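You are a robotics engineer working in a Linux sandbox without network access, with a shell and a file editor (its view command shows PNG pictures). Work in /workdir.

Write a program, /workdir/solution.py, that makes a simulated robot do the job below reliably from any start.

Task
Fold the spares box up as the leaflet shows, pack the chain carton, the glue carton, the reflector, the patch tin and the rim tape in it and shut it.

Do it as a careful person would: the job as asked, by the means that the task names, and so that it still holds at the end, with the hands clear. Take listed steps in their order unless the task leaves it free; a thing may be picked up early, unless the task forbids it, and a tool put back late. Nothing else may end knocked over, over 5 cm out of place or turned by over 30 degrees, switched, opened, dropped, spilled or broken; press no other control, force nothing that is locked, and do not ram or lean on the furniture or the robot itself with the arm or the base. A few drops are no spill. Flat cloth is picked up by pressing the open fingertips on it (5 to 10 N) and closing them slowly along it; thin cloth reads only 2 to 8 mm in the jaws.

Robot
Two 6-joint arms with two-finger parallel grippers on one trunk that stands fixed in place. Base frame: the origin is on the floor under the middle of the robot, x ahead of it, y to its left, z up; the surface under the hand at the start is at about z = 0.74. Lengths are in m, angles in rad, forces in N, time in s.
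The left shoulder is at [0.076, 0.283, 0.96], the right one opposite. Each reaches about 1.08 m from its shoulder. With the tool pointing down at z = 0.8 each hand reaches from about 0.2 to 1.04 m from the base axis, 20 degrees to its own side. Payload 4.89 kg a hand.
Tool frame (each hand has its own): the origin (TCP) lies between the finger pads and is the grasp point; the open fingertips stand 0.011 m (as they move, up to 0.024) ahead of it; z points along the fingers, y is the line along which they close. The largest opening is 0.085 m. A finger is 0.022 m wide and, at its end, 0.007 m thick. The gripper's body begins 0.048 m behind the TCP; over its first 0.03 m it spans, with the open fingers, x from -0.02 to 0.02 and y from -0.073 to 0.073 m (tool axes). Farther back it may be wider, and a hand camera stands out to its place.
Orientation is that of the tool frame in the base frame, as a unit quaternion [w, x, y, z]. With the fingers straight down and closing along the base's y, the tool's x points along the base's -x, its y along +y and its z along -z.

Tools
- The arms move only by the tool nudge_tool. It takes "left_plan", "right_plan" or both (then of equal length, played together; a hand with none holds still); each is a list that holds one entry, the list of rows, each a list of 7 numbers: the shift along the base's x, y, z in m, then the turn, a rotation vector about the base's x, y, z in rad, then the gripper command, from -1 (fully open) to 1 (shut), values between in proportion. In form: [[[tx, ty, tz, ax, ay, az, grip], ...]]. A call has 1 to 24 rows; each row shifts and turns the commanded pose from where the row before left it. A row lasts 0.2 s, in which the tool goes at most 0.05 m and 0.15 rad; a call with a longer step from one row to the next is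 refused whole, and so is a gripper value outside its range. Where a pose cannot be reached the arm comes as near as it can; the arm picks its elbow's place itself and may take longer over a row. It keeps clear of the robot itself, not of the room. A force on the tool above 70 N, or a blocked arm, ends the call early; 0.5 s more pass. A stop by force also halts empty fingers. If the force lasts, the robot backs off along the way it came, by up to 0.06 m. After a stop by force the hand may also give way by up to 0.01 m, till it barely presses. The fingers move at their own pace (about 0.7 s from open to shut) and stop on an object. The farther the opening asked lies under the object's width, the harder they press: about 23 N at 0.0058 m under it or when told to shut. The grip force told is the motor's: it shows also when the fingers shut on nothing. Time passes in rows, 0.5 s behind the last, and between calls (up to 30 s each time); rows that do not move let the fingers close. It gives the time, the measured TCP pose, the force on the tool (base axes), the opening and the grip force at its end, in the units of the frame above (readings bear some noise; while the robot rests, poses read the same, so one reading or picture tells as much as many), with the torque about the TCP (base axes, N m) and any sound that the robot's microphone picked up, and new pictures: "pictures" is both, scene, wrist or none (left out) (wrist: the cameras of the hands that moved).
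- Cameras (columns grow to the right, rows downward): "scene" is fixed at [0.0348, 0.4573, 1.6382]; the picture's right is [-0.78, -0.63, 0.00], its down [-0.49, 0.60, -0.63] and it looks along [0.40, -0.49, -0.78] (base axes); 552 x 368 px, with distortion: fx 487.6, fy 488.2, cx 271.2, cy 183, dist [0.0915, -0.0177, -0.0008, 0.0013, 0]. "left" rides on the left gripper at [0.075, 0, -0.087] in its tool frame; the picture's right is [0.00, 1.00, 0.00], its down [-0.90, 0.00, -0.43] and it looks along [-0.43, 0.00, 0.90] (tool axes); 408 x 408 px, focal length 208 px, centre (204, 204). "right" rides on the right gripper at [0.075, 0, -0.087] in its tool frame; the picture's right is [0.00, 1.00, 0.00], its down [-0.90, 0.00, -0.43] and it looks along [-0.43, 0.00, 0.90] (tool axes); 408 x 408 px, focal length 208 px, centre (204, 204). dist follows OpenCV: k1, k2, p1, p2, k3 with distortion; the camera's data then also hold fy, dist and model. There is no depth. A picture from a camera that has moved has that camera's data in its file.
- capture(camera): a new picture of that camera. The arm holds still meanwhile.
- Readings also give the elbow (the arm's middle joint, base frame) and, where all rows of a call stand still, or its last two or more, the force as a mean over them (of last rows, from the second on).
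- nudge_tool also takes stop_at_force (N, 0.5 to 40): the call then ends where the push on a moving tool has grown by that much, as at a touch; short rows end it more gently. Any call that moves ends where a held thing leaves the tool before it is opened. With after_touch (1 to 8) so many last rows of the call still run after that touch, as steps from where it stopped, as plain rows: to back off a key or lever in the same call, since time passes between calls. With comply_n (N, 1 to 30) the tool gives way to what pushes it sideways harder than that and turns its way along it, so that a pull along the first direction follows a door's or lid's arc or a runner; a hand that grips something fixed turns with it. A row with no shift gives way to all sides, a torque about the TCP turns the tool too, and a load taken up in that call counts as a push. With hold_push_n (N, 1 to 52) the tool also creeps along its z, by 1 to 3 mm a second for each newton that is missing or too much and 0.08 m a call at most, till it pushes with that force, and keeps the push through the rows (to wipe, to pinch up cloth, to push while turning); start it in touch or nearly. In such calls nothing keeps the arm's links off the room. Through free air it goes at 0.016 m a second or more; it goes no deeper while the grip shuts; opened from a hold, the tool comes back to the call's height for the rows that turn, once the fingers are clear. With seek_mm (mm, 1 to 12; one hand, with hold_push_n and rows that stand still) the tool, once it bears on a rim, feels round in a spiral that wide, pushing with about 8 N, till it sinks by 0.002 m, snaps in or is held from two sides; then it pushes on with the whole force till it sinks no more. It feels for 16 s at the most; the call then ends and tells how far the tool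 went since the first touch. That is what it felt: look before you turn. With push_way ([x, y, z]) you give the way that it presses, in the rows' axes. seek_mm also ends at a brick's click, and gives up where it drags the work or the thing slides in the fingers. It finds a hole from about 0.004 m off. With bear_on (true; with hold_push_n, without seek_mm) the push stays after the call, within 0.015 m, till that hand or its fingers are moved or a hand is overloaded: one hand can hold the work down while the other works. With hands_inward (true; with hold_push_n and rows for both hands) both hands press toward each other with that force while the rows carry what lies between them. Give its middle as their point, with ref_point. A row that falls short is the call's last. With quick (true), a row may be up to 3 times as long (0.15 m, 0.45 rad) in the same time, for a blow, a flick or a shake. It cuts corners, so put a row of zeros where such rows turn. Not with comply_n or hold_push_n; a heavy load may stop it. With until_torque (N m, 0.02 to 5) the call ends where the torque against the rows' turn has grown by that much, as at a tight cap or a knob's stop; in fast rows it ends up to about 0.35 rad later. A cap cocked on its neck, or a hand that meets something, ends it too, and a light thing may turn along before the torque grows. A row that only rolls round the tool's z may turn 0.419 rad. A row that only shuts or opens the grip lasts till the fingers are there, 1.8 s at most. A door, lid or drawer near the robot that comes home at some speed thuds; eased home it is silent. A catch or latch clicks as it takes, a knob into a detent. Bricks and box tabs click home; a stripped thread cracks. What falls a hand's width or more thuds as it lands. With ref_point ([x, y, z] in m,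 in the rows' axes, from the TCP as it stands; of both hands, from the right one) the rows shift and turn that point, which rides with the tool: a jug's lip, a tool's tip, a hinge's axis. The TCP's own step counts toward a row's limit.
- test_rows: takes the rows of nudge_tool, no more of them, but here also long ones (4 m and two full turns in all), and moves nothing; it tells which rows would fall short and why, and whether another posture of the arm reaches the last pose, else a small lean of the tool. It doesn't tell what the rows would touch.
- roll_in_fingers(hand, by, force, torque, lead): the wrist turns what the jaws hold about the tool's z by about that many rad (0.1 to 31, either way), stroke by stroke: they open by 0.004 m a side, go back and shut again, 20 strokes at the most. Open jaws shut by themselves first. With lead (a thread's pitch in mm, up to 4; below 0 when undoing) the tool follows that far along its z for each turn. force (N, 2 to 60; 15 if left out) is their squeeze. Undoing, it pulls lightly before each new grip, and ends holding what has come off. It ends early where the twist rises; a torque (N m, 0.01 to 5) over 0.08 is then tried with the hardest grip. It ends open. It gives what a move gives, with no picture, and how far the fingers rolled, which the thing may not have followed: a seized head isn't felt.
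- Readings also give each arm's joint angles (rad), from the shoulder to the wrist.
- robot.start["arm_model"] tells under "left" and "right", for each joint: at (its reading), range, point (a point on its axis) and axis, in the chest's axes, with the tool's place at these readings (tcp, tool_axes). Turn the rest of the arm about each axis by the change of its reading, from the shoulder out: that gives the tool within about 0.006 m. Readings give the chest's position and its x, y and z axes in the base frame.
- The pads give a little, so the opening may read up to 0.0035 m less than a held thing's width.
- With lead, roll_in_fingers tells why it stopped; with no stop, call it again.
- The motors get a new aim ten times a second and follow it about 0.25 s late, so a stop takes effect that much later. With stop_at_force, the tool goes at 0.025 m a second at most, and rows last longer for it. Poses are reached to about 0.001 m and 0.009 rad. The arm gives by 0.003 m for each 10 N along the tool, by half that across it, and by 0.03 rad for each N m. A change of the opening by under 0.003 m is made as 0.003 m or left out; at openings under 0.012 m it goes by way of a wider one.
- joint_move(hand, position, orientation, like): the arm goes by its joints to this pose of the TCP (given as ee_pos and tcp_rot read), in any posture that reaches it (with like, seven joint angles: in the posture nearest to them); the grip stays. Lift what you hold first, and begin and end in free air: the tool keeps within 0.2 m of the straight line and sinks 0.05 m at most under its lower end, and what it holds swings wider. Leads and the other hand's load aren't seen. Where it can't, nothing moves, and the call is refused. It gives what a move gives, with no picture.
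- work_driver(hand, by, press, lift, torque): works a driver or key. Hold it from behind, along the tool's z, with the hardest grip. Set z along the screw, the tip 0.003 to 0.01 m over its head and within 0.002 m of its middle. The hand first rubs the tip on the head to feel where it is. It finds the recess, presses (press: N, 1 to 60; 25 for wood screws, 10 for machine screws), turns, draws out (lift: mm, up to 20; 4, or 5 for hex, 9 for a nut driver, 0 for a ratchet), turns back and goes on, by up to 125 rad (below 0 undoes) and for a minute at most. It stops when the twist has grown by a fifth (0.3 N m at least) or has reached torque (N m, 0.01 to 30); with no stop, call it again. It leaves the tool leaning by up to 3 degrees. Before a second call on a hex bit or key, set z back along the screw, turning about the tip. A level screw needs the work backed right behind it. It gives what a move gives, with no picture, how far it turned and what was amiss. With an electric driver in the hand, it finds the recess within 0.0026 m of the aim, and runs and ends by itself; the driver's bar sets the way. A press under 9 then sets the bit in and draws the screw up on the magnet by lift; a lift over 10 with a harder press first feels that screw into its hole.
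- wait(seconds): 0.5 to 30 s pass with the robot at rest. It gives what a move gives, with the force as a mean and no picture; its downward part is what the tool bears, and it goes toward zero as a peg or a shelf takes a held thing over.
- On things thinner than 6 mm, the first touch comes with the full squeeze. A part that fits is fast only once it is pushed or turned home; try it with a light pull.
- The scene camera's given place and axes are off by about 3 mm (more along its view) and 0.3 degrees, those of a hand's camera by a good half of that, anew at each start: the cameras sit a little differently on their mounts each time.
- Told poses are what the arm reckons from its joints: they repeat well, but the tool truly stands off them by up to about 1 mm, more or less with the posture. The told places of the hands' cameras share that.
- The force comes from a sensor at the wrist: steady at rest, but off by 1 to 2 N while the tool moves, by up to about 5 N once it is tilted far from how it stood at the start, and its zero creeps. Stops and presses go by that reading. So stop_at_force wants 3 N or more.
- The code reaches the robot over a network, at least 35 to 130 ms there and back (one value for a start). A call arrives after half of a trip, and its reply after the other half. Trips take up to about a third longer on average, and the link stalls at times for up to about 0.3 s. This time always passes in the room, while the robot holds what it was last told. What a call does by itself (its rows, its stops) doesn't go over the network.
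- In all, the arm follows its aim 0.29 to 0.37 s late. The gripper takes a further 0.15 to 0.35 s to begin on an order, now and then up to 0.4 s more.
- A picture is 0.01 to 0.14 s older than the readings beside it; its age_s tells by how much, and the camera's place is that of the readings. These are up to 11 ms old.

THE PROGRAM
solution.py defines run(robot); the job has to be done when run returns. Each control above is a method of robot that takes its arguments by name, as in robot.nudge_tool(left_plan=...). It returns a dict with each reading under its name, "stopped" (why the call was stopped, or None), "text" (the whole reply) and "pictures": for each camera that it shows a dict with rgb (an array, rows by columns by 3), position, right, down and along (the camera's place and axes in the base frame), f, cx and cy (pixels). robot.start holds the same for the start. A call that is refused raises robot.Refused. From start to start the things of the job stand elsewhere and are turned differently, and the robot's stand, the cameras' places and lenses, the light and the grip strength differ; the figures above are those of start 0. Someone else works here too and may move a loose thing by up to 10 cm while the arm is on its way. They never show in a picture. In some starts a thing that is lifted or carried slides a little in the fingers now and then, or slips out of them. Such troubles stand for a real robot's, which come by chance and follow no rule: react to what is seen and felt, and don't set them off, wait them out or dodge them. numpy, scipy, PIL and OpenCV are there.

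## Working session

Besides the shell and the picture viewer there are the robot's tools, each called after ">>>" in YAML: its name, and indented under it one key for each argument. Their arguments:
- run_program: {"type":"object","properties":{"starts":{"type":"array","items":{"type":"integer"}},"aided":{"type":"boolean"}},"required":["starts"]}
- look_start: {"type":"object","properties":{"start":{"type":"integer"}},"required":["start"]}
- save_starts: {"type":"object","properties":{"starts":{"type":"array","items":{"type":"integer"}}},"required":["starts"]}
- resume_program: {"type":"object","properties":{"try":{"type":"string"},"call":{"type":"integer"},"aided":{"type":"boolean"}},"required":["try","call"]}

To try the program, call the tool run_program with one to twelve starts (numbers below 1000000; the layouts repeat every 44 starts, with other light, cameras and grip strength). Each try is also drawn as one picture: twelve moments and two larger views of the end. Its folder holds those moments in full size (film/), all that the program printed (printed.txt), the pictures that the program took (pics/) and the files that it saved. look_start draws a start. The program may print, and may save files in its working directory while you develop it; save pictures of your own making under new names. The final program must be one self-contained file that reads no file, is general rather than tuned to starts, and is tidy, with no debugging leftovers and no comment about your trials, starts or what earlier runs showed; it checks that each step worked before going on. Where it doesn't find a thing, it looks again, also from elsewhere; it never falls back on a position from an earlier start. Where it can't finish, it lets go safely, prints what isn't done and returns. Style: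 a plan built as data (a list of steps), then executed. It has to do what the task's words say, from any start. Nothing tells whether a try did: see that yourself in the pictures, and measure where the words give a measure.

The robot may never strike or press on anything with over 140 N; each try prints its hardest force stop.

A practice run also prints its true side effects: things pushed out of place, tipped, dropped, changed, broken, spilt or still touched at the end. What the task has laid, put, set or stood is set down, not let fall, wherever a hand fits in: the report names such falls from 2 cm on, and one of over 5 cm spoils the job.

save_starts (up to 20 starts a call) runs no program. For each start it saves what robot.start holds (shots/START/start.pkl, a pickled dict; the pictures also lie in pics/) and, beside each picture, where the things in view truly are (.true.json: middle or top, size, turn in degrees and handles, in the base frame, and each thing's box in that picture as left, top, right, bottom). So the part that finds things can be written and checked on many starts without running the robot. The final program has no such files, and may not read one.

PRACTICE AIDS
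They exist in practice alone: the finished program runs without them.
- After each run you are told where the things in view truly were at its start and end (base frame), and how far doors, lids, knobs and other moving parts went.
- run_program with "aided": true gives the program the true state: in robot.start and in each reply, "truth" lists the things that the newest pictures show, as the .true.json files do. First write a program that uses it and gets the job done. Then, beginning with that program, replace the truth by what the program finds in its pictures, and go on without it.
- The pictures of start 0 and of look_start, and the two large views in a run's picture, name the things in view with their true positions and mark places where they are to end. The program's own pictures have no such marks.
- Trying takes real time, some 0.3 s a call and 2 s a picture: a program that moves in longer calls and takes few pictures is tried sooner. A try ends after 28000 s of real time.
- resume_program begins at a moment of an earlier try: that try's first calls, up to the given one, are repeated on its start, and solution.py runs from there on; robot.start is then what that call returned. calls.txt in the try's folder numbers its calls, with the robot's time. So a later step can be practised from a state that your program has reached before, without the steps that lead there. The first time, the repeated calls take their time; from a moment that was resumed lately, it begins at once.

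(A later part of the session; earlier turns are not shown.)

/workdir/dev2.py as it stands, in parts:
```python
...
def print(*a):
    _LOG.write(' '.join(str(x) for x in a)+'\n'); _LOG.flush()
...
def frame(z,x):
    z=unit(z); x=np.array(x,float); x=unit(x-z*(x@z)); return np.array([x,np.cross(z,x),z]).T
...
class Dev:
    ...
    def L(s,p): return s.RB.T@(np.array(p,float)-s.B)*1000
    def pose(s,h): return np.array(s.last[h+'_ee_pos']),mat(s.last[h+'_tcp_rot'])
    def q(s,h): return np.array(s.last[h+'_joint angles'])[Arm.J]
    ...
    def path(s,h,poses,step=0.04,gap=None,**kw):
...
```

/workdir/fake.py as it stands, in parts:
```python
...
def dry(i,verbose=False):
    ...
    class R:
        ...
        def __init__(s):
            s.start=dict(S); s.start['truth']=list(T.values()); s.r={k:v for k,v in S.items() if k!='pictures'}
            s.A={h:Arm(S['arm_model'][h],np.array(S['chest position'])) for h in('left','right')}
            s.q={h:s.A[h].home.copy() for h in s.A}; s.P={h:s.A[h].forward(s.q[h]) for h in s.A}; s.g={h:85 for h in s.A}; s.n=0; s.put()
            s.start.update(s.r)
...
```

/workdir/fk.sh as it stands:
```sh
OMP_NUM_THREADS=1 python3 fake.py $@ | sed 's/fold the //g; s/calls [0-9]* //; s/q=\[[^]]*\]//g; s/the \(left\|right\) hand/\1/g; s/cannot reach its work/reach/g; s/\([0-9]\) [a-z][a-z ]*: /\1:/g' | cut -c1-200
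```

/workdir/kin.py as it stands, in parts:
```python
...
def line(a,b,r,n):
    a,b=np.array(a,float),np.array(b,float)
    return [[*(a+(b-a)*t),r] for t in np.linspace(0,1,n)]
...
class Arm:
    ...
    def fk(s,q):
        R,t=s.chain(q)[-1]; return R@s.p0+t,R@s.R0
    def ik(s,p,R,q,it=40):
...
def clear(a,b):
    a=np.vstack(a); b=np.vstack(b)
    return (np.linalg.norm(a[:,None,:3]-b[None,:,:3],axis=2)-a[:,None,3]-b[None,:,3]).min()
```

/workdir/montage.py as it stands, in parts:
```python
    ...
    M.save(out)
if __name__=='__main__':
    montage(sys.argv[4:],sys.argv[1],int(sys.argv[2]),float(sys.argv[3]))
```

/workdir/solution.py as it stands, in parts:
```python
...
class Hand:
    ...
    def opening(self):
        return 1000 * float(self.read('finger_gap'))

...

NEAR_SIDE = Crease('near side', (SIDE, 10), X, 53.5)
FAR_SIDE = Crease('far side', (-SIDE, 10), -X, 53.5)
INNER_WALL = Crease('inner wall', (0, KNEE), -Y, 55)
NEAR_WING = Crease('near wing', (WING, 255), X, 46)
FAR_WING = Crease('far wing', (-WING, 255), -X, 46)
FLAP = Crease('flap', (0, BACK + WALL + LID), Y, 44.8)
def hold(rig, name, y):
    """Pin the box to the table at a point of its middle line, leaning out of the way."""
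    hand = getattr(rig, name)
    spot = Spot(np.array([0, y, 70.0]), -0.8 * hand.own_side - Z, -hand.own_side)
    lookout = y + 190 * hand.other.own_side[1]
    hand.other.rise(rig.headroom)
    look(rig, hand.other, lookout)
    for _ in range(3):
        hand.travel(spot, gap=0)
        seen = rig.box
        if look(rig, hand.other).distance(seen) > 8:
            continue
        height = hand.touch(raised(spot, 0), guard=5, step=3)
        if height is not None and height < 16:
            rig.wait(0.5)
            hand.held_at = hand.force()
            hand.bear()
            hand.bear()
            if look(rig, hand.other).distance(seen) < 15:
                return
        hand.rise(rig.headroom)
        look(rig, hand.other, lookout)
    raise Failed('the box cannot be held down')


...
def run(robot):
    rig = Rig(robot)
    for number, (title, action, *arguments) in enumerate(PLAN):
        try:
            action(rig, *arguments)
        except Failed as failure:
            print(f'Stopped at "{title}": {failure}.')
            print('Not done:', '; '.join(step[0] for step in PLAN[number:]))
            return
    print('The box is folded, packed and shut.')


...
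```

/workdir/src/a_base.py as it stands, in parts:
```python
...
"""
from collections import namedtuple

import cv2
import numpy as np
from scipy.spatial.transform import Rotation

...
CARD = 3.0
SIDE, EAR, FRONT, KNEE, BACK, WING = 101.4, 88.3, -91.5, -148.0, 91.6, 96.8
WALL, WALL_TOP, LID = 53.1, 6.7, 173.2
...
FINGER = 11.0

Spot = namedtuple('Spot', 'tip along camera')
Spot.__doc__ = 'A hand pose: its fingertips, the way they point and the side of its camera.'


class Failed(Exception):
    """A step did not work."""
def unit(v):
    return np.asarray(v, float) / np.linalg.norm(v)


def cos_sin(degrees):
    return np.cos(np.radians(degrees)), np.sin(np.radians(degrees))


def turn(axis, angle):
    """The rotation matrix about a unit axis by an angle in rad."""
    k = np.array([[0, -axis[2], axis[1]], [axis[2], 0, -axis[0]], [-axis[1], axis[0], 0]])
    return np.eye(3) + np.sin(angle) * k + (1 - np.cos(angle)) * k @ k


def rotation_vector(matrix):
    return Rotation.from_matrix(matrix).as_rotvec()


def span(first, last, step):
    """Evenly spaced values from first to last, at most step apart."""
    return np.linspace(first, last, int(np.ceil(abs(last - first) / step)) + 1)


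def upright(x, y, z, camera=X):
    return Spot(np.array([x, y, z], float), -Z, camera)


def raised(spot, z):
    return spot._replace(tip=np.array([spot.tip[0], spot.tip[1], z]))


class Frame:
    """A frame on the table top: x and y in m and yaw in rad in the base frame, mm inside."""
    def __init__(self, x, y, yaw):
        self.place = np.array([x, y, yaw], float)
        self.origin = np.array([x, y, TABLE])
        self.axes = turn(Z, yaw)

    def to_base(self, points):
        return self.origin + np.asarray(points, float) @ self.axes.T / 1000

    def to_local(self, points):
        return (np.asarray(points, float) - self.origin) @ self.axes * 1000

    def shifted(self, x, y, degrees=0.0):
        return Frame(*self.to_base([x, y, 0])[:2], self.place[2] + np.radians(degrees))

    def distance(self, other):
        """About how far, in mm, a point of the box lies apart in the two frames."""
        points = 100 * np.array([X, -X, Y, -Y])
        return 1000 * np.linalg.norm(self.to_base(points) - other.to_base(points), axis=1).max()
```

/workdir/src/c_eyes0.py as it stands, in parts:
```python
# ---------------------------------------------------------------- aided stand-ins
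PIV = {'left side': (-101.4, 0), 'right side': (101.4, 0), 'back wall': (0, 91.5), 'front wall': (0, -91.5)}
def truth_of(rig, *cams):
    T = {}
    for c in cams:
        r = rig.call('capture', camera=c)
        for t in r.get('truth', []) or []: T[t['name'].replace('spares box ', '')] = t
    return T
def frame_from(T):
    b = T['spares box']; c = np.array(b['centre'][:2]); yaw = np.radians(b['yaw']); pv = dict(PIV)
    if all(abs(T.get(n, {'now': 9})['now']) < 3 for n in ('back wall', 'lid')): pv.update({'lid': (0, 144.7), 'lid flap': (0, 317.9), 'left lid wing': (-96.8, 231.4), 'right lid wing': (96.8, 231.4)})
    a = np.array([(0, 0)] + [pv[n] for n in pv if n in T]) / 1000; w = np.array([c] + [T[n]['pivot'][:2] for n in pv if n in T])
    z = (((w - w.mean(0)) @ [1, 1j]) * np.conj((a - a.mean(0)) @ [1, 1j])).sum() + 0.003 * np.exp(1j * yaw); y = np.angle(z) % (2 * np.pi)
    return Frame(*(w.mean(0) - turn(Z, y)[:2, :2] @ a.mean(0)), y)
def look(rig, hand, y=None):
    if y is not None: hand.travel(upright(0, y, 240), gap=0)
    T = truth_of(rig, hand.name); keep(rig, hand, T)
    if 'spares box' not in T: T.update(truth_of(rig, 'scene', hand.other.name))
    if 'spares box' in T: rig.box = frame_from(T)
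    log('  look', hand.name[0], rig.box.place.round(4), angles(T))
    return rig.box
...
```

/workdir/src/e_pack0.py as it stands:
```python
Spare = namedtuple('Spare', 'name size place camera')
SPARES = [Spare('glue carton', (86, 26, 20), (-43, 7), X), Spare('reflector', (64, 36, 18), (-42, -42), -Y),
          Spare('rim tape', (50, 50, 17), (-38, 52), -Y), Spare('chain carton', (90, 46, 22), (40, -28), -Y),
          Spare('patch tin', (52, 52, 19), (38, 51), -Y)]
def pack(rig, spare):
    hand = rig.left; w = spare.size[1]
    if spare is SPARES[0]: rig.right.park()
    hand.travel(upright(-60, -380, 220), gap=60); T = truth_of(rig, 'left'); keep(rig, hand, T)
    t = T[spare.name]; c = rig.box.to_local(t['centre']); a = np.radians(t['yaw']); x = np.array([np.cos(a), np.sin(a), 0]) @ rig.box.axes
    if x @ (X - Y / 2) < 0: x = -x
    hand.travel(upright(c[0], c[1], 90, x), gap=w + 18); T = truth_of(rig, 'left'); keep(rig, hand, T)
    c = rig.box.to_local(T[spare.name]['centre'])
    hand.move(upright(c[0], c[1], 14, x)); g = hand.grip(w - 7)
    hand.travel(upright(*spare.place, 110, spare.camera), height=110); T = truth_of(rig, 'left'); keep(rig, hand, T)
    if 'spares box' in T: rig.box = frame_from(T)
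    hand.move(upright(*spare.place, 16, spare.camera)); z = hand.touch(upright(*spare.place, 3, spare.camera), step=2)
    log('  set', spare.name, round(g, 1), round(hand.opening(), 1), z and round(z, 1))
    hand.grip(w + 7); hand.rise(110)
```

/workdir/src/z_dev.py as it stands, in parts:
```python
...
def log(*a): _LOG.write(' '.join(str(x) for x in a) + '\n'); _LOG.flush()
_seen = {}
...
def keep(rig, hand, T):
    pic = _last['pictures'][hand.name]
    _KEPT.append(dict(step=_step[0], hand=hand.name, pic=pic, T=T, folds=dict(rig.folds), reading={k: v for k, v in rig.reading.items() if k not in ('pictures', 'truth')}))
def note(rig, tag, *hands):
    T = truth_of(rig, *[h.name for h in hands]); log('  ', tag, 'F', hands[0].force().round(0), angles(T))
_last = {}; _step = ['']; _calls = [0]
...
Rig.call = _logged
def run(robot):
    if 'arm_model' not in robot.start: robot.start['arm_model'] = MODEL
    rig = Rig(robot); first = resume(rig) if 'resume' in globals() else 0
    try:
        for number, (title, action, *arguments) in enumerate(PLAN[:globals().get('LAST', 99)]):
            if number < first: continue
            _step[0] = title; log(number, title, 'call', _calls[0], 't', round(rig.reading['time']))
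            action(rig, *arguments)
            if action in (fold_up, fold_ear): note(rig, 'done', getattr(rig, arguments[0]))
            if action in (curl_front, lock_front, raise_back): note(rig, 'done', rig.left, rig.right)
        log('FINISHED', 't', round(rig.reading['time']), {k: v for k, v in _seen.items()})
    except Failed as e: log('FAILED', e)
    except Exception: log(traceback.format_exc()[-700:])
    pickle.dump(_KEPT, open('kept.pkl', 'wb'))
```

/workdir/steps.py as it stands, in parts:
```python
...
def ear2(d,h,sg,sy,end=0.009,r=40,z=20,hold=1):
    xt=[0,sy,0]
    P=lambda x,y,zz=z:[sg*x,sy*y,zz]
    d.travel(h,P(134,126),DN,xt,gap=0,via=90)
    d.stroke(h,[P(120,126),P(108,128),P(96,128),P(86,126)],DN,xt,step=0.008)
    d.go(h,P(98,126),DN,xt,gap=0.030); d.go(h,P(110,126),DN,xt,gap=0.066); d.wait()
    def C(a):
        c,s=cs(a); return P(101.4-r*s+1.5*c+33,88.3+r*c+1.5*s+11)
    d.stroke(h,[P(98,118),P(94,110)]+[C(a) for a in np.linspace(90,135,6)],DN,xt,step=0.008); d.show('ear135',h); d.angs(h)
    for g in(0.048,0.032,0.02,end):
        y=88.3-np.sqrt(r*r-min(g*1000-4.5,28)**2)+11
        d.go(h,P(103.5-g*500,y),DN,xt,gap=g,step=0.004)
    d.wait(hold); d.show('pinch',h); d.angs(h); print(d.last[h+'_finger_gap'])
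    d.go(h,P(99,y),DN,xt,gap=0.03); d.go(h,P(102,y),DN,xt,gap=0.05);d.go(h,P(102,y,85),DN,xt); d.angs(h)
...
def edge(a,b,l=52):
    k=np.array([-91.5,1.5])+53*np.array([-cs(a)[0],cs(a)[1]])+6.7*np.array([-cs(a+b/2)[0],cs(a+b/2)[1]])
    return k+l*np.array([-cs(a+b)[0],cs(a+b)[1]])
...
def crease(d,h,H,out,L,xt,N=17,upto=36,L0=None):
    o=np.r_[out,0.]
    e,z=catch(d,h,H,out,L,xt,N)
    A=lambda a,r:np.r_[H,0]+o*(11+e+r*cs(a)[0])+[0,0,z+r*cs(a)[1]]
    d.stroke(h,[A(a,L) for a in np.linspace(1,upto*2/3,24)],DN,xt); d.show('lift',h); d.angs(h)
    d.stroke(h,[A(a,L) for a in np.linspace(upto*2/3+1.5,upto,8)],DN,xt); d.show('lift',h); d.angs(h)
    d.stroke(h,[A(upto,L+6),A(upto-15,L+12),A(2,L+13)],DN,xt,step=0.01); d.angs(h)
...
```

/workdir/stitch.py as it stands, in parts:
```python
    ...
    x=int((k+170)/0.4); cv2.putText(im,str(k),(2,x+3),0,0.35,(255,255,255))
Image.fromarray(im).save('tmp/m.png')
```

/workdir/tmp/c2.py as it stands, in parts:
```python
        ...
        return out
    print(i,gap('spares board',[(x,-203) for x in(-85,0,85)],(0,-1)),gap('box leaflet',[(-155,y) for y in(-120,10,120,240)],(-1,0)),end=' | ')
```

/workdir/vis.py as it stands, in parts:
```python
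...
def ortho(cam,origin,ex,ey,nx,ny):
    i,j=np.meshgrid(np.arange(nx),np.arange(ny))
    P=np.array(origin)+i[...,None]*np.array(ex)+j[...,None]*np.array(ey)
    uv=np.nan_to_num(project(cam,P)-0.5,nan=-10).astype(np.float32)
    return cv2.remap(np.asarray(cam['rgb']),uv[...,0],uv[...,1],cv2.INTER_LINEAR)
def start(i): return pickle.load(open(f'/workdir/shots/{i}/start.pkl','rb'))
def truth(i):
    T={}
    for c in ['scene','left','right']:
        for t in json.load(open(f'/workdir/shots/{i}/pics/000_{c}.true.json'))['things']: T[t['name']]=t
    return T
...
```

```bash
cd /workdir
cat > tmp/o1.py <<'E'
import sys; sys.path.insert(0,'/workdir')
from vis import *
ims=[]
for i in [0,2,4,19,20,27,34,35,37,40,22,1]:
    S=start(i); res=0.004; nx,ny=330,250; out=np.zeros((ny,nx,3),np.uint8)
    for c in('scene','left','right'):
        cam=dict(S['pictures'][c]); rgb=np.array(cam['rgb']).copy()
        if c!='scene': rgb[255:]=0
        cam['rgb']=rgb; o=ortho(cam,[1.0,0.52,0.74],[0,-res,0],[-res,0,0],nx,ny); m=o.min(2)>8
        m=cv2.erode(m.astype(np.uint8),np.ones((3,3)))>0; out[m]=o[m]
    out=np.clip(out*1.4,0,255).astype(np.uint8)
    for by,r in((-0.42,0.22),(0.42,0.92)): cv2.circle(out,(int((0.52-by)/res),int(0.94/res)),int(r/res),(0,255,0),1)
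    cv2.putText(out,str(i),(4,14),0,0.5,(255,255,0)); ims.append(out)
cv2.imwrite('tmp/m.png',np.vstack([np.hstack(ims[k:k+4]) for k in(0,4,8)])[...,::-1])
E
python3 tmp/o1.py
```

```text
(no output)
```

View /workdir/tmp/m.png

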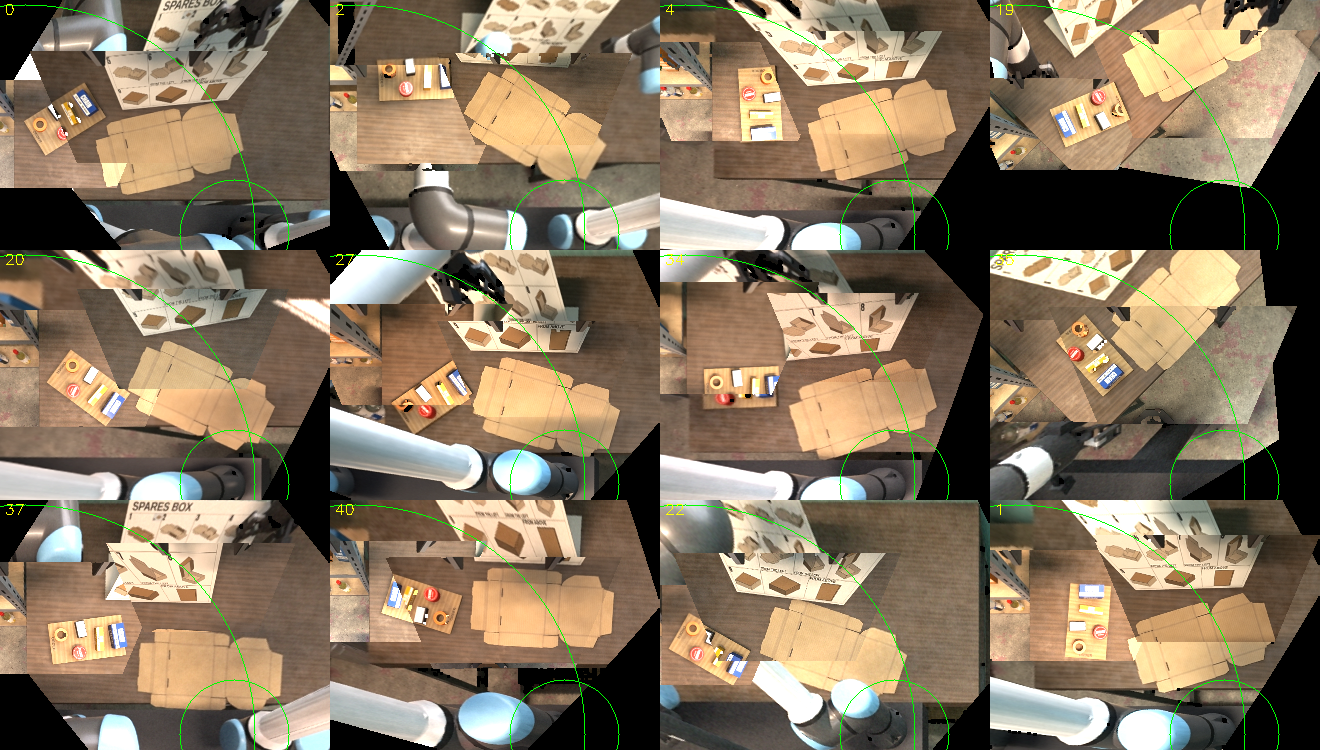

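```bash
cd /workdir; python3 -c "
from vis import *
import numpy as np
np.set_printoptions(precision=4,suppress=True,linewidth=200)
for i in (0,19):
  S=start(i); print(S['chest position'],S['chest axes'])
  for h in ('right',):
    m=S['arm_model'][h]; print(np.array(m['at']).round(3)); print(np.c_[m['point'],m['axis']]); print(m['tcp'],m['tool_axes'])
m=start(0)['arm_model']['left']; print(np.c_[m['point'],m['axis']],m['at'],m['tcp'])
"
```

```text
[0.0001, -0.0001, 0.9601] [[1.0, 0.0, 0.0], [0.0, 1.0, 0.0], [0.0, 0.0, 1.0]]
[0.386 0.253 0.    1.534 1.788 1.57  0.386]
[[ 0.06   -0.42    0.      0.      0.      1.    ]
 [ 0.008  -0.2922  0.     -0.3768  0.9263  0.    ]
 [ 0.008  -0.2922  0.      0.      0.      0.    ]
 [ 0.1561 -0.3734  0.4114 -0.3768  0.9263  0.    ]
 [ 0.5107 -0.2291  0.327   0.3768 -0.9263  0.    ]
 [ 0.4628 -0.1115  0.327  -0.9263 -0.3768  0.0001]
 [ 0.5554 -0.0738  0.227  -0.0003  0.0004 -1.    ]]
[0.5554, -0.0737, 0.085] [[-1.0, 0.0001, 0.0003], [0.0001, 1.0, 0.0004], [-0.0003, 0.0004, -1.0]]
[0.0, -0.0001, 0.9599] [[1.0, 0.0, 0.0], [0.0, 1.0, 0.0], [0.0, 0.0, 1.0]]
[-0.075  0.244  0.     1.587  1.832  1.57  -0.075]
[[ 0.06   -0.42    0.      0.      0.      1.    ]
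 [ 0.0703 -0.2824  0.      0.0746  0.9972  0.    ]
 [ 0.0703 -0.2824  0.      0.      0.      0.    ]
 [ 0.1629 -0.4207  0.4124  0.0746  0.9972  0.    ]
 [ 0.5407 -0.4489  0.3116 -0.0746 -0.9972  0.    ]
 [ 0.5502 -0.3223  0.3116 -0.9972  0.0746 -0.001 ]
 [ 0.65   -0.3297  0.2117  0.001   0.0004 -1.    ]]
[0.6502, -0.3297, 0.0697] [[-1.0, -0.0001, -0.001], [-0.0001, 1.0, 0.0004], [0.001, 0.0004, -1.0]]
[[ 0.06    0.42    0.      0.      0.     -1.    ]
 [ 0.0765  0.283   0.     -0.1192  0.9929  0.    ]
 [ 0.0765  0.283   0.      0.      0.      0.    ]
 [-0.0389  0.4011  0.413  -0.1192  0.9929  0.    ]
 [ 0.3371  0.4462  0.3117  0.1192 -0.9929  0.    ]
 [ 0.3523  0.3201  0.3117  0.9929  0.1192 -0.0014]
 [ 0.4514  0.3321  0.2116  0.0014 -0.0003  1.    ]] [-0.11956, -0.23859, 0.0, 2.07066, 1.83068, 1.57132, -0.11973] [0.4512, 0.3321, 0.0695]
```

View /workdir/shots/37/pics/000_scene.png

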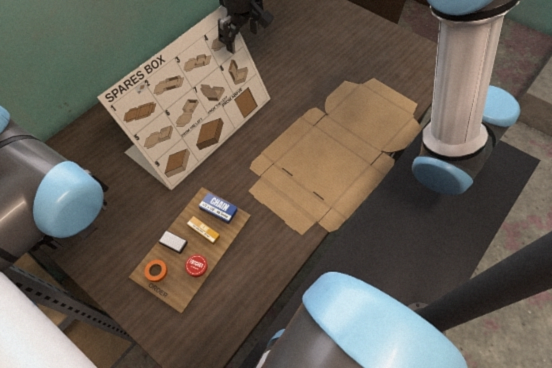

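```bash
cd /workdir; cat > tmp/o2.py <<'E'
import sys; sys.path.insert(0,'/workdir')
from vis import *
ims=[]
for i,c in [(37,'scene'),(19,'scene'),(35,'scene'),(2,'scene')]:
    S=start(i); res=0.002; cam=S['pictures'][c]; print(np.round(cam['position'],2))
    o=ortho(cam,[0.4,0.5,0.797],[0,-res,0],[-res,0,0],640,290); o=np.clip(o*2.0,0,255).astype(np.uint8)
    for x in(0.2,0.15,0.1,0): 
        for u in range(0,640,20): cv2.line(o,(u,int((0.4-x)/res)),(u+4,int((0.4-x)/res)),(0,255,0))
    cv2.circle(o,(int(0.92/res),int(0.34/res)),38,(255,0,0)); ims.append(o)
cv2.imwrite('tmp/m.png',np.vstack([np.hstack(ims[k:k+2]) for k in(0,2)])[...,::-1])
E
python3 tmp/o2.py
```

```text
[0.07 0.31 1.69]
[0.11 0.02 1.61]
[ 0.85 -0.69  1.62]
[0.04 0.81 2.25]
```

View /workdir/tmp/m.png

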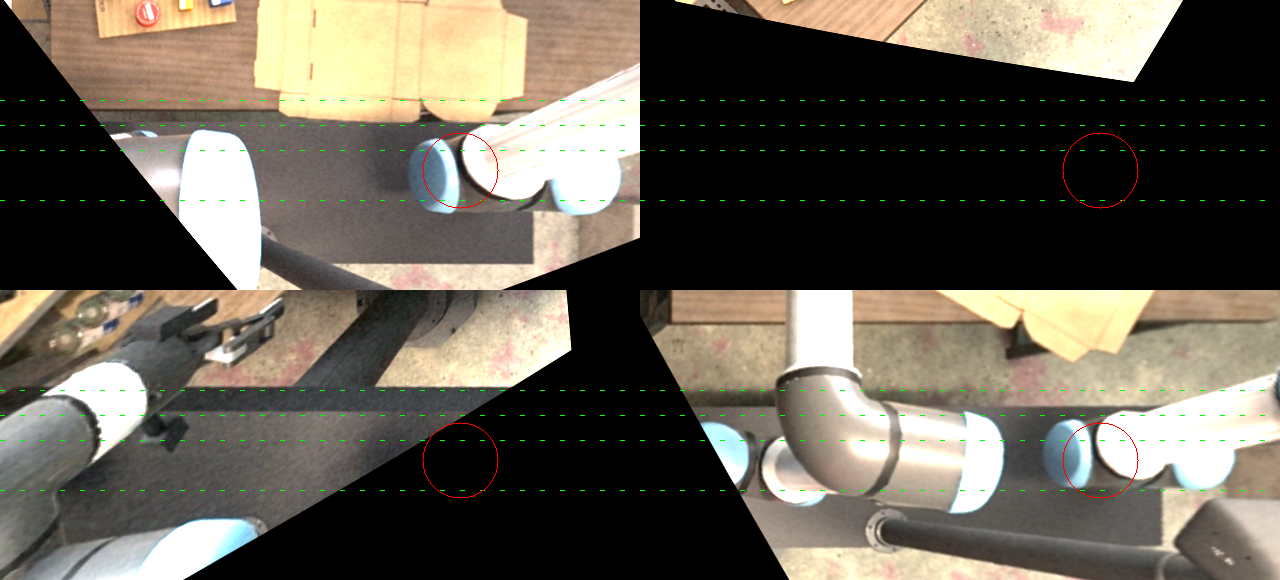

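```bash
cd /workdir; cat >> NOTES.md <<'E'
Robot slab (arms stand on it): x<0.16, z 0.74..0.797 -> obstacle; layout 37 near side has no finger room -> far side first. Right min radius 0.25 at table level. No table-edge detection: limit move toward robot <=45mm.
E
cd src; python3 - <<'E'
s=open('a_base.py').read()
s=s.replace("""Spot = namedtuple('Spot', 'tip along camera')
Spot.__doc__ = 'A hand pose: its fingertips, the way they point and the side of its camera.'
""","""# A pose of a hand: its fingertips, the way they point, the side of its camera, its opening.
Spot = namedtuple('Spot', 'tip along camera gap', defaults=[0])
""")
s=s.replace("return np.asarray(v, float) / np.linalg.norm(v)","return v / np.linalg.norm(v, axis=-1, keepdims=True)")
s=s.replace('''def turn(axis, angle):
    """The rotation matrix about a unit axis by an angle in rad."""
    k = np.array([[0, -axis[2], axis[1]], [axis[2], 0, -axis[0]], [-axis[1], axis[0], 0]])
    return np.eye(3) + np.sin(angle) * k + (1 - np.cos(angle)) * k @ k


def rotation_vector(matrix):
    return Rotation.from_matrix(matrix).as_rotvec()
''','''def dot(a, b):
    return (a * b).sum(-1, keepdims=True)


def turn(vector):
    """The rotation matrix of a rotation vector in rad."""
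    return Rotation.from_rotvec(vector).as_matrix()


def heading(degrees):
    return np.array([*cos_sin(degrees), 0])
''')
s=s.replace('''def upright(x, y, z, camera=X):
    return Spot(np.array([x, y, z], float), -Z, camera)''','''def upright(x, y, z, camera, gap=0):
    return Spot(np.array([x, y, z], float), -Z, camera, gap)''')
s=s.replace("self.axes = turn(Z, yaw)","self.axes = turn(yaw * Z)")
s=s.replace('''    def distance(self, other):''','''    def toward(self, other, share):
        return Frame(*(self.place + (other.place - self.place) * share))

    def distance(self, other):''')
s=s.replace("from collections import namedtuple\n","from collections import namedtuple\nfrom functools import lru_cache\nfrom itertools import product\n")
open('a_base.py','w').write(s)
E
cat > b_arm.py <<'E'
# ---------------------------------------------------------------- arms

def tip_length(gap):
    """How far, in m, the fingertips stand ahead of the TCP at an opening in mm."""
    return np.interp(gap, [0, 9, 21, 42, 64, 85], [23.7, 24.6, 25.0, 23.4, 19.3, 12.8]) / 1000


def poses_for(spots, box):
    """The TCP positions and tool axes, in the base frame, for spots in the box's frame."""
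    tip, along, camera, gap = (np.array(column, float) for column in zip(*spots))
    along = unit(along)
    camera = unit(camera - along * dot(camera, along))
    tool = box.axes @ np.stack([camera, np.cross(along, camera), along], -1)
    return box.to_base(tip) - tool[:, :, 2] * tip_length(gap)[:, None], tool


def beads(first, last, radius, count):
    """Spheres (x, y, z, radius) along a line, or along each of many lines."""
    centres = np.linspace(first, last, count, axis=-2)
    return np.concatenate([centres, np.full_like(centres[..., :1], radius)], -1)


@lru_cache
def gripper_spheres(gap):
    """The gripper and its camera as spheres in the tool frame, in m."""
    half, tip = gap / 2000, tip_length(gap)
    parts = [beads([0, 0, -0.085], [0, 0, -0.142], 0.043, 3),
             beads([-0.042, 0, -0.095], [-0.042, 0, -0.13], 0.024, 2),
             [[0.08, 0, -0.1, 0.028], [0.05, 0, -0.115, 0.015]]]
    for side in (-1, 1):
        parts += [beads([0, side * (half + 0.001), tip - 0.006],
                        [0, side * (half + 0.004), tip - 0.034], 0.011, 3),
                  beads([0, side * (half + 0.017), tip - 0.048],
                        [0, side * (0.052 + half / 4), -0.068 - half / 3], 0.018, 4)]
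    return np.vstack(parts)


def grippers(tcp, tool, gaps):
    spheres = np.array([gripper_spheres(gap) for gap in np.broadcast_to(gaps, len(tcp))])
    spheres[..., :3] = spheres[..., :3] @ tool.transpose(0, 2, 1) + tcp[:, None]
    return spheres


def clearance(these, those):
    """The least distance in mm from each of many sets of spheres to all of the others."""
    those = those.reshape(-1, 4)
    apart = cdist(these.reshape(-1, 4)[:, :3], those[:, :3]) - those[:, 3]
    return 1000 * (apart.min(1).reshape(these.shape[:-1]) - these[..., 3]).min(-1)


class Arm:
    """One arm's reach and rough shape, with the elbow up, for many poses at once."""

    def __init__(self, model, chest):
        point, axis = np.array(model['point']), np.array(model['axis'])
        self.base = point[0] + chest
        self.side = np.sign(-self.base[1])
        self.upper, self.fore = (np.linalg.norm(np.cross(point[j] - point[i], axis[1]))
                                 for i, j in ((1, 3), (3, 4)))
        self.shoulder, self.offset = np.abs((point[[1, 5]] - point[0]) @ axis[1])
        self.wrist, self.tool = np.abs(axis[5:] @ (model['tcp'] - point[5]))

    def layout(self, tcp, along):
        """The wrist's middle, the arm's plane as two level ways, and the wrist's forward way."""
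        middle = tcp - self.tool * along
        x, y, _ = (middle - self.base).T
        pan = np.arctan2(y, x) - self.side * np.arcsin(np.minimum(1, self.offset / np.hypot(x, y)))
        out = np.stack([np.cos(pan), np.sin(pan), 0 * pan], -1)
        across = np.cross(Z, out)
        return middle, out, self.side * across, unit(np.cross(along, across))

    def roll(self, tcp, tool):
        camera, along = tool[:, :, 0], tool[:, :, 2]
        back = -self.layout(tcp, along)[3]
        return np.arctan2(dot(np.cross(back, camera), along), dot(back, camera))

    def rolled(self, tcp, along, roll):
        back = -self.layout(tcp, along)[3]
        camera = np.cos(roll) * back + np.sin(roll) * np.cross(along, back)
        return np.stack([camera, np.cross(along, camera), along], -1)

    def shape(self, tcp, tool, gaps):
        """The arm as spheres at each pose, and by about how many mm each is within reach."""
        along = tool[:, :, 2]
        middle, out, inward, forward = self.layout(tcp, along)
        knuckle = middle - self.wrist * forward
        r, h = dot(knuckle - self.base, out), dot(knuckle - self.base, Z)
        reach = np.hypot(r, h)
        rise = np.arctan2(h, r) + np.arccos(np.clip(
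            (reach ** 2 + self.upper ** 2 - self.fore ** 2) / (2 * reach * self.upper), -1, 1))
        base = self.base + 0 * tcp
        elbow = base + self.upper * (np.cos(rise) * out + np.sin(rise) * Z)
        wrist, shoulder = knuckle - self.offset * inward, self.shoulder * inward
        spheres = np.concatenate([
            beads(base - 0.15 * Z, base, 0.065, 3), beads(base, base + shoulder, 0.065, 3),
            beads(base + shoulder, elbow + shoulder, 0.058, 8),
            beads(elbow + shoulder, elbow, 0.06, 3), beads(elbow, wrist, 0.043, 9),
            beads(wrist - 0.015 * inward, knuckle, 0.043, 4),
            beads(knuckle - 0.02 * forward, middle, 0.043, 4),
            beads(middle - 0.02 * along, middle + 0.1 * along, 0.043, 4),
            grippers(tcp, tool, gaps)], 1)
        ease = np.c_[1000 * (self.upper + self.fore - 0.008 - reach), 1000 * (r - 0.06),
                     1000 * (reach - 0.13), 150 * (2.98 - np.abs(self.roll(tcp, tool)))]
        return spheres, ease.min(1)


class Room:
    """What stands round the box: the robot's slab, the leaflet and the board of spares."""

    def __init__(self):
        self.leaflet = self.board = None

    def clearance(self, spheres):
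        """The least distance in mm from each set of spheres to these things."""
        centre, radius = spheres[..., :3], 1000 * spheres[..., 3]
        apart = 1000 * np.hypot(np.maximum(centre[..., 0] - 0.162, 0),
                                np.maximum(centre[..., 2] - 0.8, 0))
        if self.leaflet:
            u, v, z = np.moveaxis(self.leaflet.to_local(centre), -1, 0)
            apart = np.minimum(apart, np.max(
                [np.abs(u) - 215, 0.36 * z - 0.93 * v, z - 268, v - 200], 0))
        if self.board:
            u, v, z = np.moveaxis(self.board.to_local(centre), -1, 0)
            apart = np.minimum(apart, np.max([np.abs(u) - 80, np.abs(v) - 145, z - 33], 0))
        return (apart - radius).min(-1)


class Hand:
    """Moves one hand through spots of the box's frame."""
    APART = 12

    def __init__(self, rig, name):
        self.rig, self.name, self.other = rig, name, None
        self.arm = Arm(rig.reading['arm_model'][name], np.array(rig.reading['chest position']))
        self.gap = min(85, round(self.opening()))
        self.aim = self.pose()
        self.mount = np.zeros(6)
        self.pin = self.unloaded = None

    def read(self, what):
        return np.array(self.rig.reading[f'{self.name}_{what}'], float)

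    def pose(self):
        w, x, y, z = self.read('tcp_rot')
        return self.read('ee_pos'), Rotation.from_quat([x, y, z, w]).as_matrix()

    def opening(self):
        return 1000 * float(self.read('finger_gap'))

    def force(self):
        return self.read('wrist_force') @ self.rig.box.axes

    def tip(self):
        tcp, tool = self.pose()
        return self.rig.box.to_local(tcp + tool[:, 2] * tip_length(self.gap))

    def spheres(self):
        tcp, tool = self.pose()
        return self.arm.shape(tcp[None], tool[None], self.gap)[0]

    def fits(self, spots, box):
        """The arm's spheres at these spots, and its mm to spare in reach and in the room."""
        spheres, ease = self.arm.shape(*poses_for(spots, box), [spot.gap for spot in spots])
        return spheres, np.minimum(ease, self.rig.room.clearance(spheres[:, 3:]) - 3)

    def play(self, rows, **options):
        plan = [[[*map(float, row), 1 - 2 * self.gap / 85] for row in rows]]
        return self.rig.call('nudge_tool', **{f'{self.name}_plan': plan}, **options)

    def follow(self, tcps, tools, step=40, guard=None):
        """Go through poses, step mm a row. With a guard in N, say whether a touch ended it."""
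        rows = []
        for tcp, tool in zip(tcps, tools):
            shift, twist = tcp - self.aim[0], Rotation.from_matrix(tool @ self.aim[1].T).as_rotvec()
            count = int(max(1000 * np.linalg.norm(shift) / step, np.linalg.norm(twist) / 0.14)) + 1
            rows += [np.r_[shift, twist] / count] * count
            self.aim = tcp, tool
        options = {'stop_at_force': guard} if guard else {}
        for first in range(0, len(rows), 24):
            reply = self.play(rows[first:first + 24], **options)
            if reply['stopped'] or 'out of reach' in reply['text']:
                self.aim = self.pose()
                if guard and reply['stopped']:
                    return True
                raise Failed(f'the {self.name} hand was stopped: {reply["stopped"] or "reach"}')
        return False

    def move(self, *spots, step=40, guard=None):
        self.gap = spots[-1].gap
        return self.follow(*poses_for(spots, self.rig.box), step, guard)

    def grip(self, gap):
        """Set the opening where the hand stands and return the opening that it reads."""
        self.gap = gap
        self.play(np.zeros((1, 6)))
        self.rig.wait(0.5)
        return self.opening()

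    def rise(self, height=None):
        """Go straight up until the fingertips are over the box, or at least that high."""
        self.aim, self.pin = self.pose(), None
        tcp, tool = self.aim
        rise = ((height or self.rig.headroom) - self.tip()[2]) / 1000
        if rise > 0.002:
            self.follow(tcp + np.minimum(rise, [0.004, 0.01, rise])[:, None] * Z, [tool] * 3)

    def cross(self, tcp, tool):
        """Go to a pose on a way that is clear of the other arm and the room."""
        first, facing = self.pose()
        ends = np.array([first, tcp])
        rolls = self.arm.roll(ends, np.array([facing, tool]))
        count = int(max(np.ptp(rolls) / 0.12, np.linalg.norm(tcp - first) / 0.035)) + 6
        t = np.linspace(0, 1, count)[:, None]
        along = unit(facing[:, 2] * (1 - t) + tool[:, 2] * t)
        line = first + (tcp - first) * t + abs(tcp[2] - first[2]) * t * (1 - t) * Z
        aside = -self.arm.side * Y
        for x, y, z in sorted(product((0, 0.08, -0.08, 0.16), (0, 0.08, 0.16, 0.28), (0, 0.1, 0.2)),
                              key=np.linalg.norm):
            tcps = line + (x * X + y * aside + z * Z) * np.sin(np.pi * t)
            tools = self.arm.rolled(tcps, along, rolls[0] * (1 - t) + rolls[1] * t)
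            spheres, ease = self.arm.shape(tcps, tools, self.gap)
            spare = np.min([ease, self.rig.room.clearance(spheres[:, 3:]) - 10,
                            clearance(spheres, self.other.spheres()) - self.APART - 6], 0)
            if spare.min() > min(0, spare[0], spare[-1]) - 2:
                self.follow(tcps[1:], tools[1:])
                self.aim = self.pose()
                return
        raise Failed(f'the {self.name} hand finds no free way')

    def travel(self, spot, height=None):
        """Go up, across and down to a spot in free air."""
        height = height or self.rig.headroom
        self.rise(height)
        self.gap = spot.gap
        tcps, tools = poses_for([raised(spot, max(height, spot.tip[2]))], self.rig.box)
        self.cross(tcps[0], tools[0])
        self.move(spot)
        self.aim = self.pose()

    def park(self):
        """Go out of the other arm's way."""
        home = np.array([0.33, -0.58 if self.name == 'right' else 0.42, 1.09])
        if np.linalg.norm(self.pose()[0] - home) > 0.01:
            self.rise()
            self.cross(home, turn(np.pi * Y))

    def touch(self, spot, guard=4, step=1):
        """Feel down to a spot; return the fingertips' height at a touch, else None."""
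        return self.tip()[2] if self.move(spot, step=step, guard=guard) else None

    def bear(self, push=0 * Z):
        """Press down and stay so, pushing sideways by as many N as asked."""
        excess = (self.force() - self.unloaded + push) * [1, 1, 0]
        self.play([np.r_[self.rig.box.axes @ excess / 3200, 0, 0, 0]] + [np.zeros(6)] * 4,
                  hold_push_n=35, bear_on=True, push_way=[0, 0, -1])
        self.aim = self.pose()


class Rig:
    """The robot with its newest readings, and what is known about the box and the room."""

    def __init__(self, robot):
        self.robot, self.reading, self.clicks = robot, robot.start, 0
        self.box = self.first_box = Frame(0.45, -0.1, np.pi)
        self.room, self.folds, self.headroom = Room(), {}, 110
        self.hands = self.left, self.right = Hand(self, 'left'), Hand(self, 'right')
        self.left.other, self.right.other = self.right, self.left

    def call(self, control, **arguments):
        try:
            reply = getattr(self.robot, control)(**arguments)
        except self.robot.Refused as refusal:
            raise Failed(f'{control} was refused: {refusal}') from refusal
        if 'left_ee_pos' in reply:
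            self.reading = reply
        self.clicks += sum(line.count('click') for line in reply['text'].splitlines()
                           if line.startswith('heard'))
        return reply

    def wait(self, seconds):
        self.call('wait', seconds=seconds)

    def park(self):
        """Park both hands; if one is hemmed in by the other, the other goes first."""
        for hand in sorted(self.hands, key=lambda hand: hand.pin is not None):
            hand.rise()
        try:
            self.left.park()
        finally:
            self.right.park()
        self.left.park()


E
sed -i 's/^from scipy.spatial.transform/from scipy.spatial.distance import cdist\nfrom scipy.spatial.transform/' a_base.py
cat > d_fold.py <<'E'
# ---------------------------------------------------------------- folding

def edge_points(*corners):
    """Points along a chain of straight card edges, as spheres without size, in mm."""
    return np.vstack([beads(a, b, 0, 12) for a, b in zip(corners, corners[1:])])


SIDES = np.vstack([edge_points([s * 45, -EAR, 53], [s * SIDE, -EAR, 53], [s * SIDE, EAR, 53],
                               [s * 45, EAR, 53]) for s in (-1, 1)])
TRAY = np.vstack([SIDES, edge_points([-SIDE, -85, 57], [SIDE, -85, 57])])


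class Step:
    """One step of the plan, with the ways in which it can be done.

    One hand works while the other, if the step has pins, holds the box down at one of them.
    """
    number, title, pins, card = 0, '', (), SIDES

    def ways(self):
        return [()]

    def spots(self, *way):
        """The spots that the working hand must reach."""
        raise NotImplementedError

    def helper_spots(self, *way):
        """Spots for the other hand, and where the working hand is meanwhile."""
        return None

    def allows(self, pin, *way):
        return True

    def do(self, rig, hand, *way):
        raise NotImplementedError


class Crease(namedtuple('Crease', 'name at out width camera')):
    """A panel, the point of its crease where a finger works, and the way it lies out."""

    def spot(self, out, z):
        """An upright finger whose inner side is so far out from the crease."""
        return Spot(np.r_[self.at, z] + self.out * (out + FINGER), -Z, self.camera)

    def at_edge(self, angle):
        """The finger's side against the panel's free edge."""
        c, s = cos_sin(angle)
        return self.spot(self.width * c + CARD / 2 * s, max(2, self.width * s - 13))

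    def on_face(self, angle, out=-13):
        """The fingertip on the panel's outer face, so far out from its free edge."""
        c, s = cos_sin(angle)
        radius = self.width + out
        return self.spot(radius * c + CARD / 2 * s, radius * s + CARD / 2 * (1 - c))

    def outside(self, z):
        return self.spot(self.width + 6, z)

    def catch(self, hand, force, lift):
        """Press a fingertip on the flat panel's cut edge; return give, height and zero force."""
        hand.travel(self.outside(14))
        table = hand.touch(self.outside(-1.5))
        if table is not None and table > 2:
            return None
        z = (0.2 if table is None else table + 0.1) + lift
        hand.move(self.outside(z))
        hand.rig.wait(0.5)
        zero, give = hand.force(), 0.0
        while give < 16:
            hand.move(self.spot(self.width - give, z), step=2)
            missing = force - (hand.force() - zero) @ self.out
            if missing < 1.2:
                return give, z, zero
            give += min(missing / 2.8, 3)
        return None

    def start(self, hand, top):
        """Lift the flat panel by the friction at its edge, so that it stays a little raised."""
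        for force, lift in ((17, 0), (20, 0), (20, 0.7), (22, -0.3)):
            hand.other.bear(5 * self.out)
            caught = self.catch(hand, force, lift)
            if caught:
                give, z, zero = caught

                def arc(angle, extra=0):
                    c, s = cos_sin(angle)
                    return self.spot((self.width + extra) * c - give, z + (self.width + extra) * s)

                hand.move(*map(arc, np.linspace(1, 0.66 * top, 24)))
                engaged = (hand.force() - zero) @ self.out > 5
                log('   lift', round(give, 1), round(z, 1), (hand.force() - zero).round(0))
                hand.move(*map(arc, np.linspace(0.7 * top, top, 8)))
                if engaged:
                    hand.move(arc(top, 8), arc(top - 15, 12), self.outside(2.5), step=10)
                    return
            look(hand.rig, hand)
        raise Failed(f'the {self.name} does not come off the table')


class FoldUp(Step):
    """Fold a panel so far over that it springs back to upright."""

    def __init__(self, number, name, points, out, width, top, seconds):
        self.number, self.title, self.name = number, f'fold the {name} up', name
        self.points, self.out, self.width = points, out, width
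        self.top, self.seconds = top, seconds
        self.pins = list(product((0, -30, 30), (-45, -20, 0, 20, 45)))
        if points[0][1] > BACK:
            self.pins = list(product((0, -25, 25), (180, 205, 230, 250)))
            self.card = np.vstack([SIDES, edge_points(
                [-WING, 170, 47], [-WING, 318, 47], [WING, 318, 47], [WING, 170, 47])])

    def ways(self):
        return [(Crease(self.name, at, self.out, self.width, sign * self.out),)
                for at in self.points for sign in (1, -1)]

    def spots(self, crease):
        return [crease.outside(0), crease.outside(110), crease.at_edge(60), crease.on_face(120),
                crease.on_face(self.top)]

    def allows(self, pin, crease):
        """The push on the edge must not turn the box about the pin."""
        return abs(np.cross(np.r_[np.subtract(pin, crease.at), 0], self.out)[2]) <= 65

    def do(self, rig, hand, crease):
        if rig.folds.get(self.name, 0) < 10:
            crease.start(hand, 43)
        else:
            hand.travel(crease.outside(2.5))
        hand.move(*map(crease.at_edge, span(14, 90, 7)), step=5)
        hand.move(*map(crease.on_face, span(95, self.top, 4.5)))
        rig.wait(self.seconds)
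        hand.move(*map(crease.on_face, span(self.top, 72, 8)), crease.on_face(70, 0),
                  crease.on_face(70, 25))
        rig.folds[self.name] = 90


class FoldEar(Step):
    """Swing an ear in with a leaning finger, low down so that its side wall stays up."""
    number, pins = 3, list(product((0, -30, 30), (-45, -20, 0, 20, 45)))

    def __init__(self, side, end):
        self.name = f'{side} {end} ear'
        self.title = f'fold the {self.name} in'
        self.corner = np.array([1 if side == 'near' else -1, 1 if end == 'back' else -1, 1])

    def ways(self):
        return [(X,), (-X,)]

    def spot(self, angle, camera, z=9.5):
        normal, along = self.corner * heading(angle), self.corner * heading(angle + 90)
        lean = np.interp(angle, [0, 45, 90, 135, 165], [15, 24, 18, 22, 12])
        tip = self.corner * [SIDE, EAR, z] + 46 * along + 15 * normal
        return Spot(tip, -Z - np.tan(np.radians(lean)) * normal, camera)

    def spots(self, camera):
        return [self.spot(angle, camera) for angle in (-65, -20, 15, 45, 90, 135, 165)]

    def do(self, rig, hand, camera):
        hand.other.bear()
        hand.travel(self.spot(-65, camera))
        hand.move(*(self.spot(angle, camera) for angle in span(-55, 165, 6)), step=8)
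        rig.wait(1.5)
        hand.move(*(self.spot(angle, camera) for angle in span(165, 80, 8)),
                  self.spot(78, camera, 30), self.spot(78, camera, 70), step=10)
        rig.folds[self.name] = 90


class CurlFront(Step):
    """Raise the front wall, with the wall top and the inner wall curled over it."""
    number, title = 4, 'fold the front wall up'
    pins = list(product((0, -30, 30), (0, 20, 45)))
    card = np.vstack([SIDES, edge_points([-SIDE, -40, 55], [SIDE, -40, 55])])

    def ways(self):
        return [(Crease('inner wall', (x, KNEE), -Y, 55, sign * Y),)
                for x in (0, 20, -20) for sign in (-1, 1)]

    @staticmethod
    def on_inner_wall(crease, wall, bend):
        """The fingertip on the inner wall, with the front wall and the roll at these angles."""
        out, z, _ = (WALL * heading(wall) + WALL_TOP * heading(wall + bend / 2)
                     + 33 * heading(wall + bend) + CARD / 2 * heading(wall + bend - 90))
        return crease.spot(out + KNEE - FRONT, z + CARD / 2)

    def spots(self, crease):
        return [crease.outside(0), crease.outside(110), self.on_inner_wall(crease, 75, 107)]

    def do(self, rig, hand, crease):
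        crease.start(hand, 36)
        hand.move(*(crease.spot(out, z) for out, z in (
            (55, 2), (53, 6), (49, 14), (43, 22), (34, 30), (22, 36), (12, 39), (2, 41))), step=3)
        hand.move(*(self.on_inner_wall(crease, wall, 88 + wall / 4) for wall in span(6, 75, 3)),
                  step=4)
        rig.wait(1)
        hand.move(*(self.on_inner_wall(crease, *angles)
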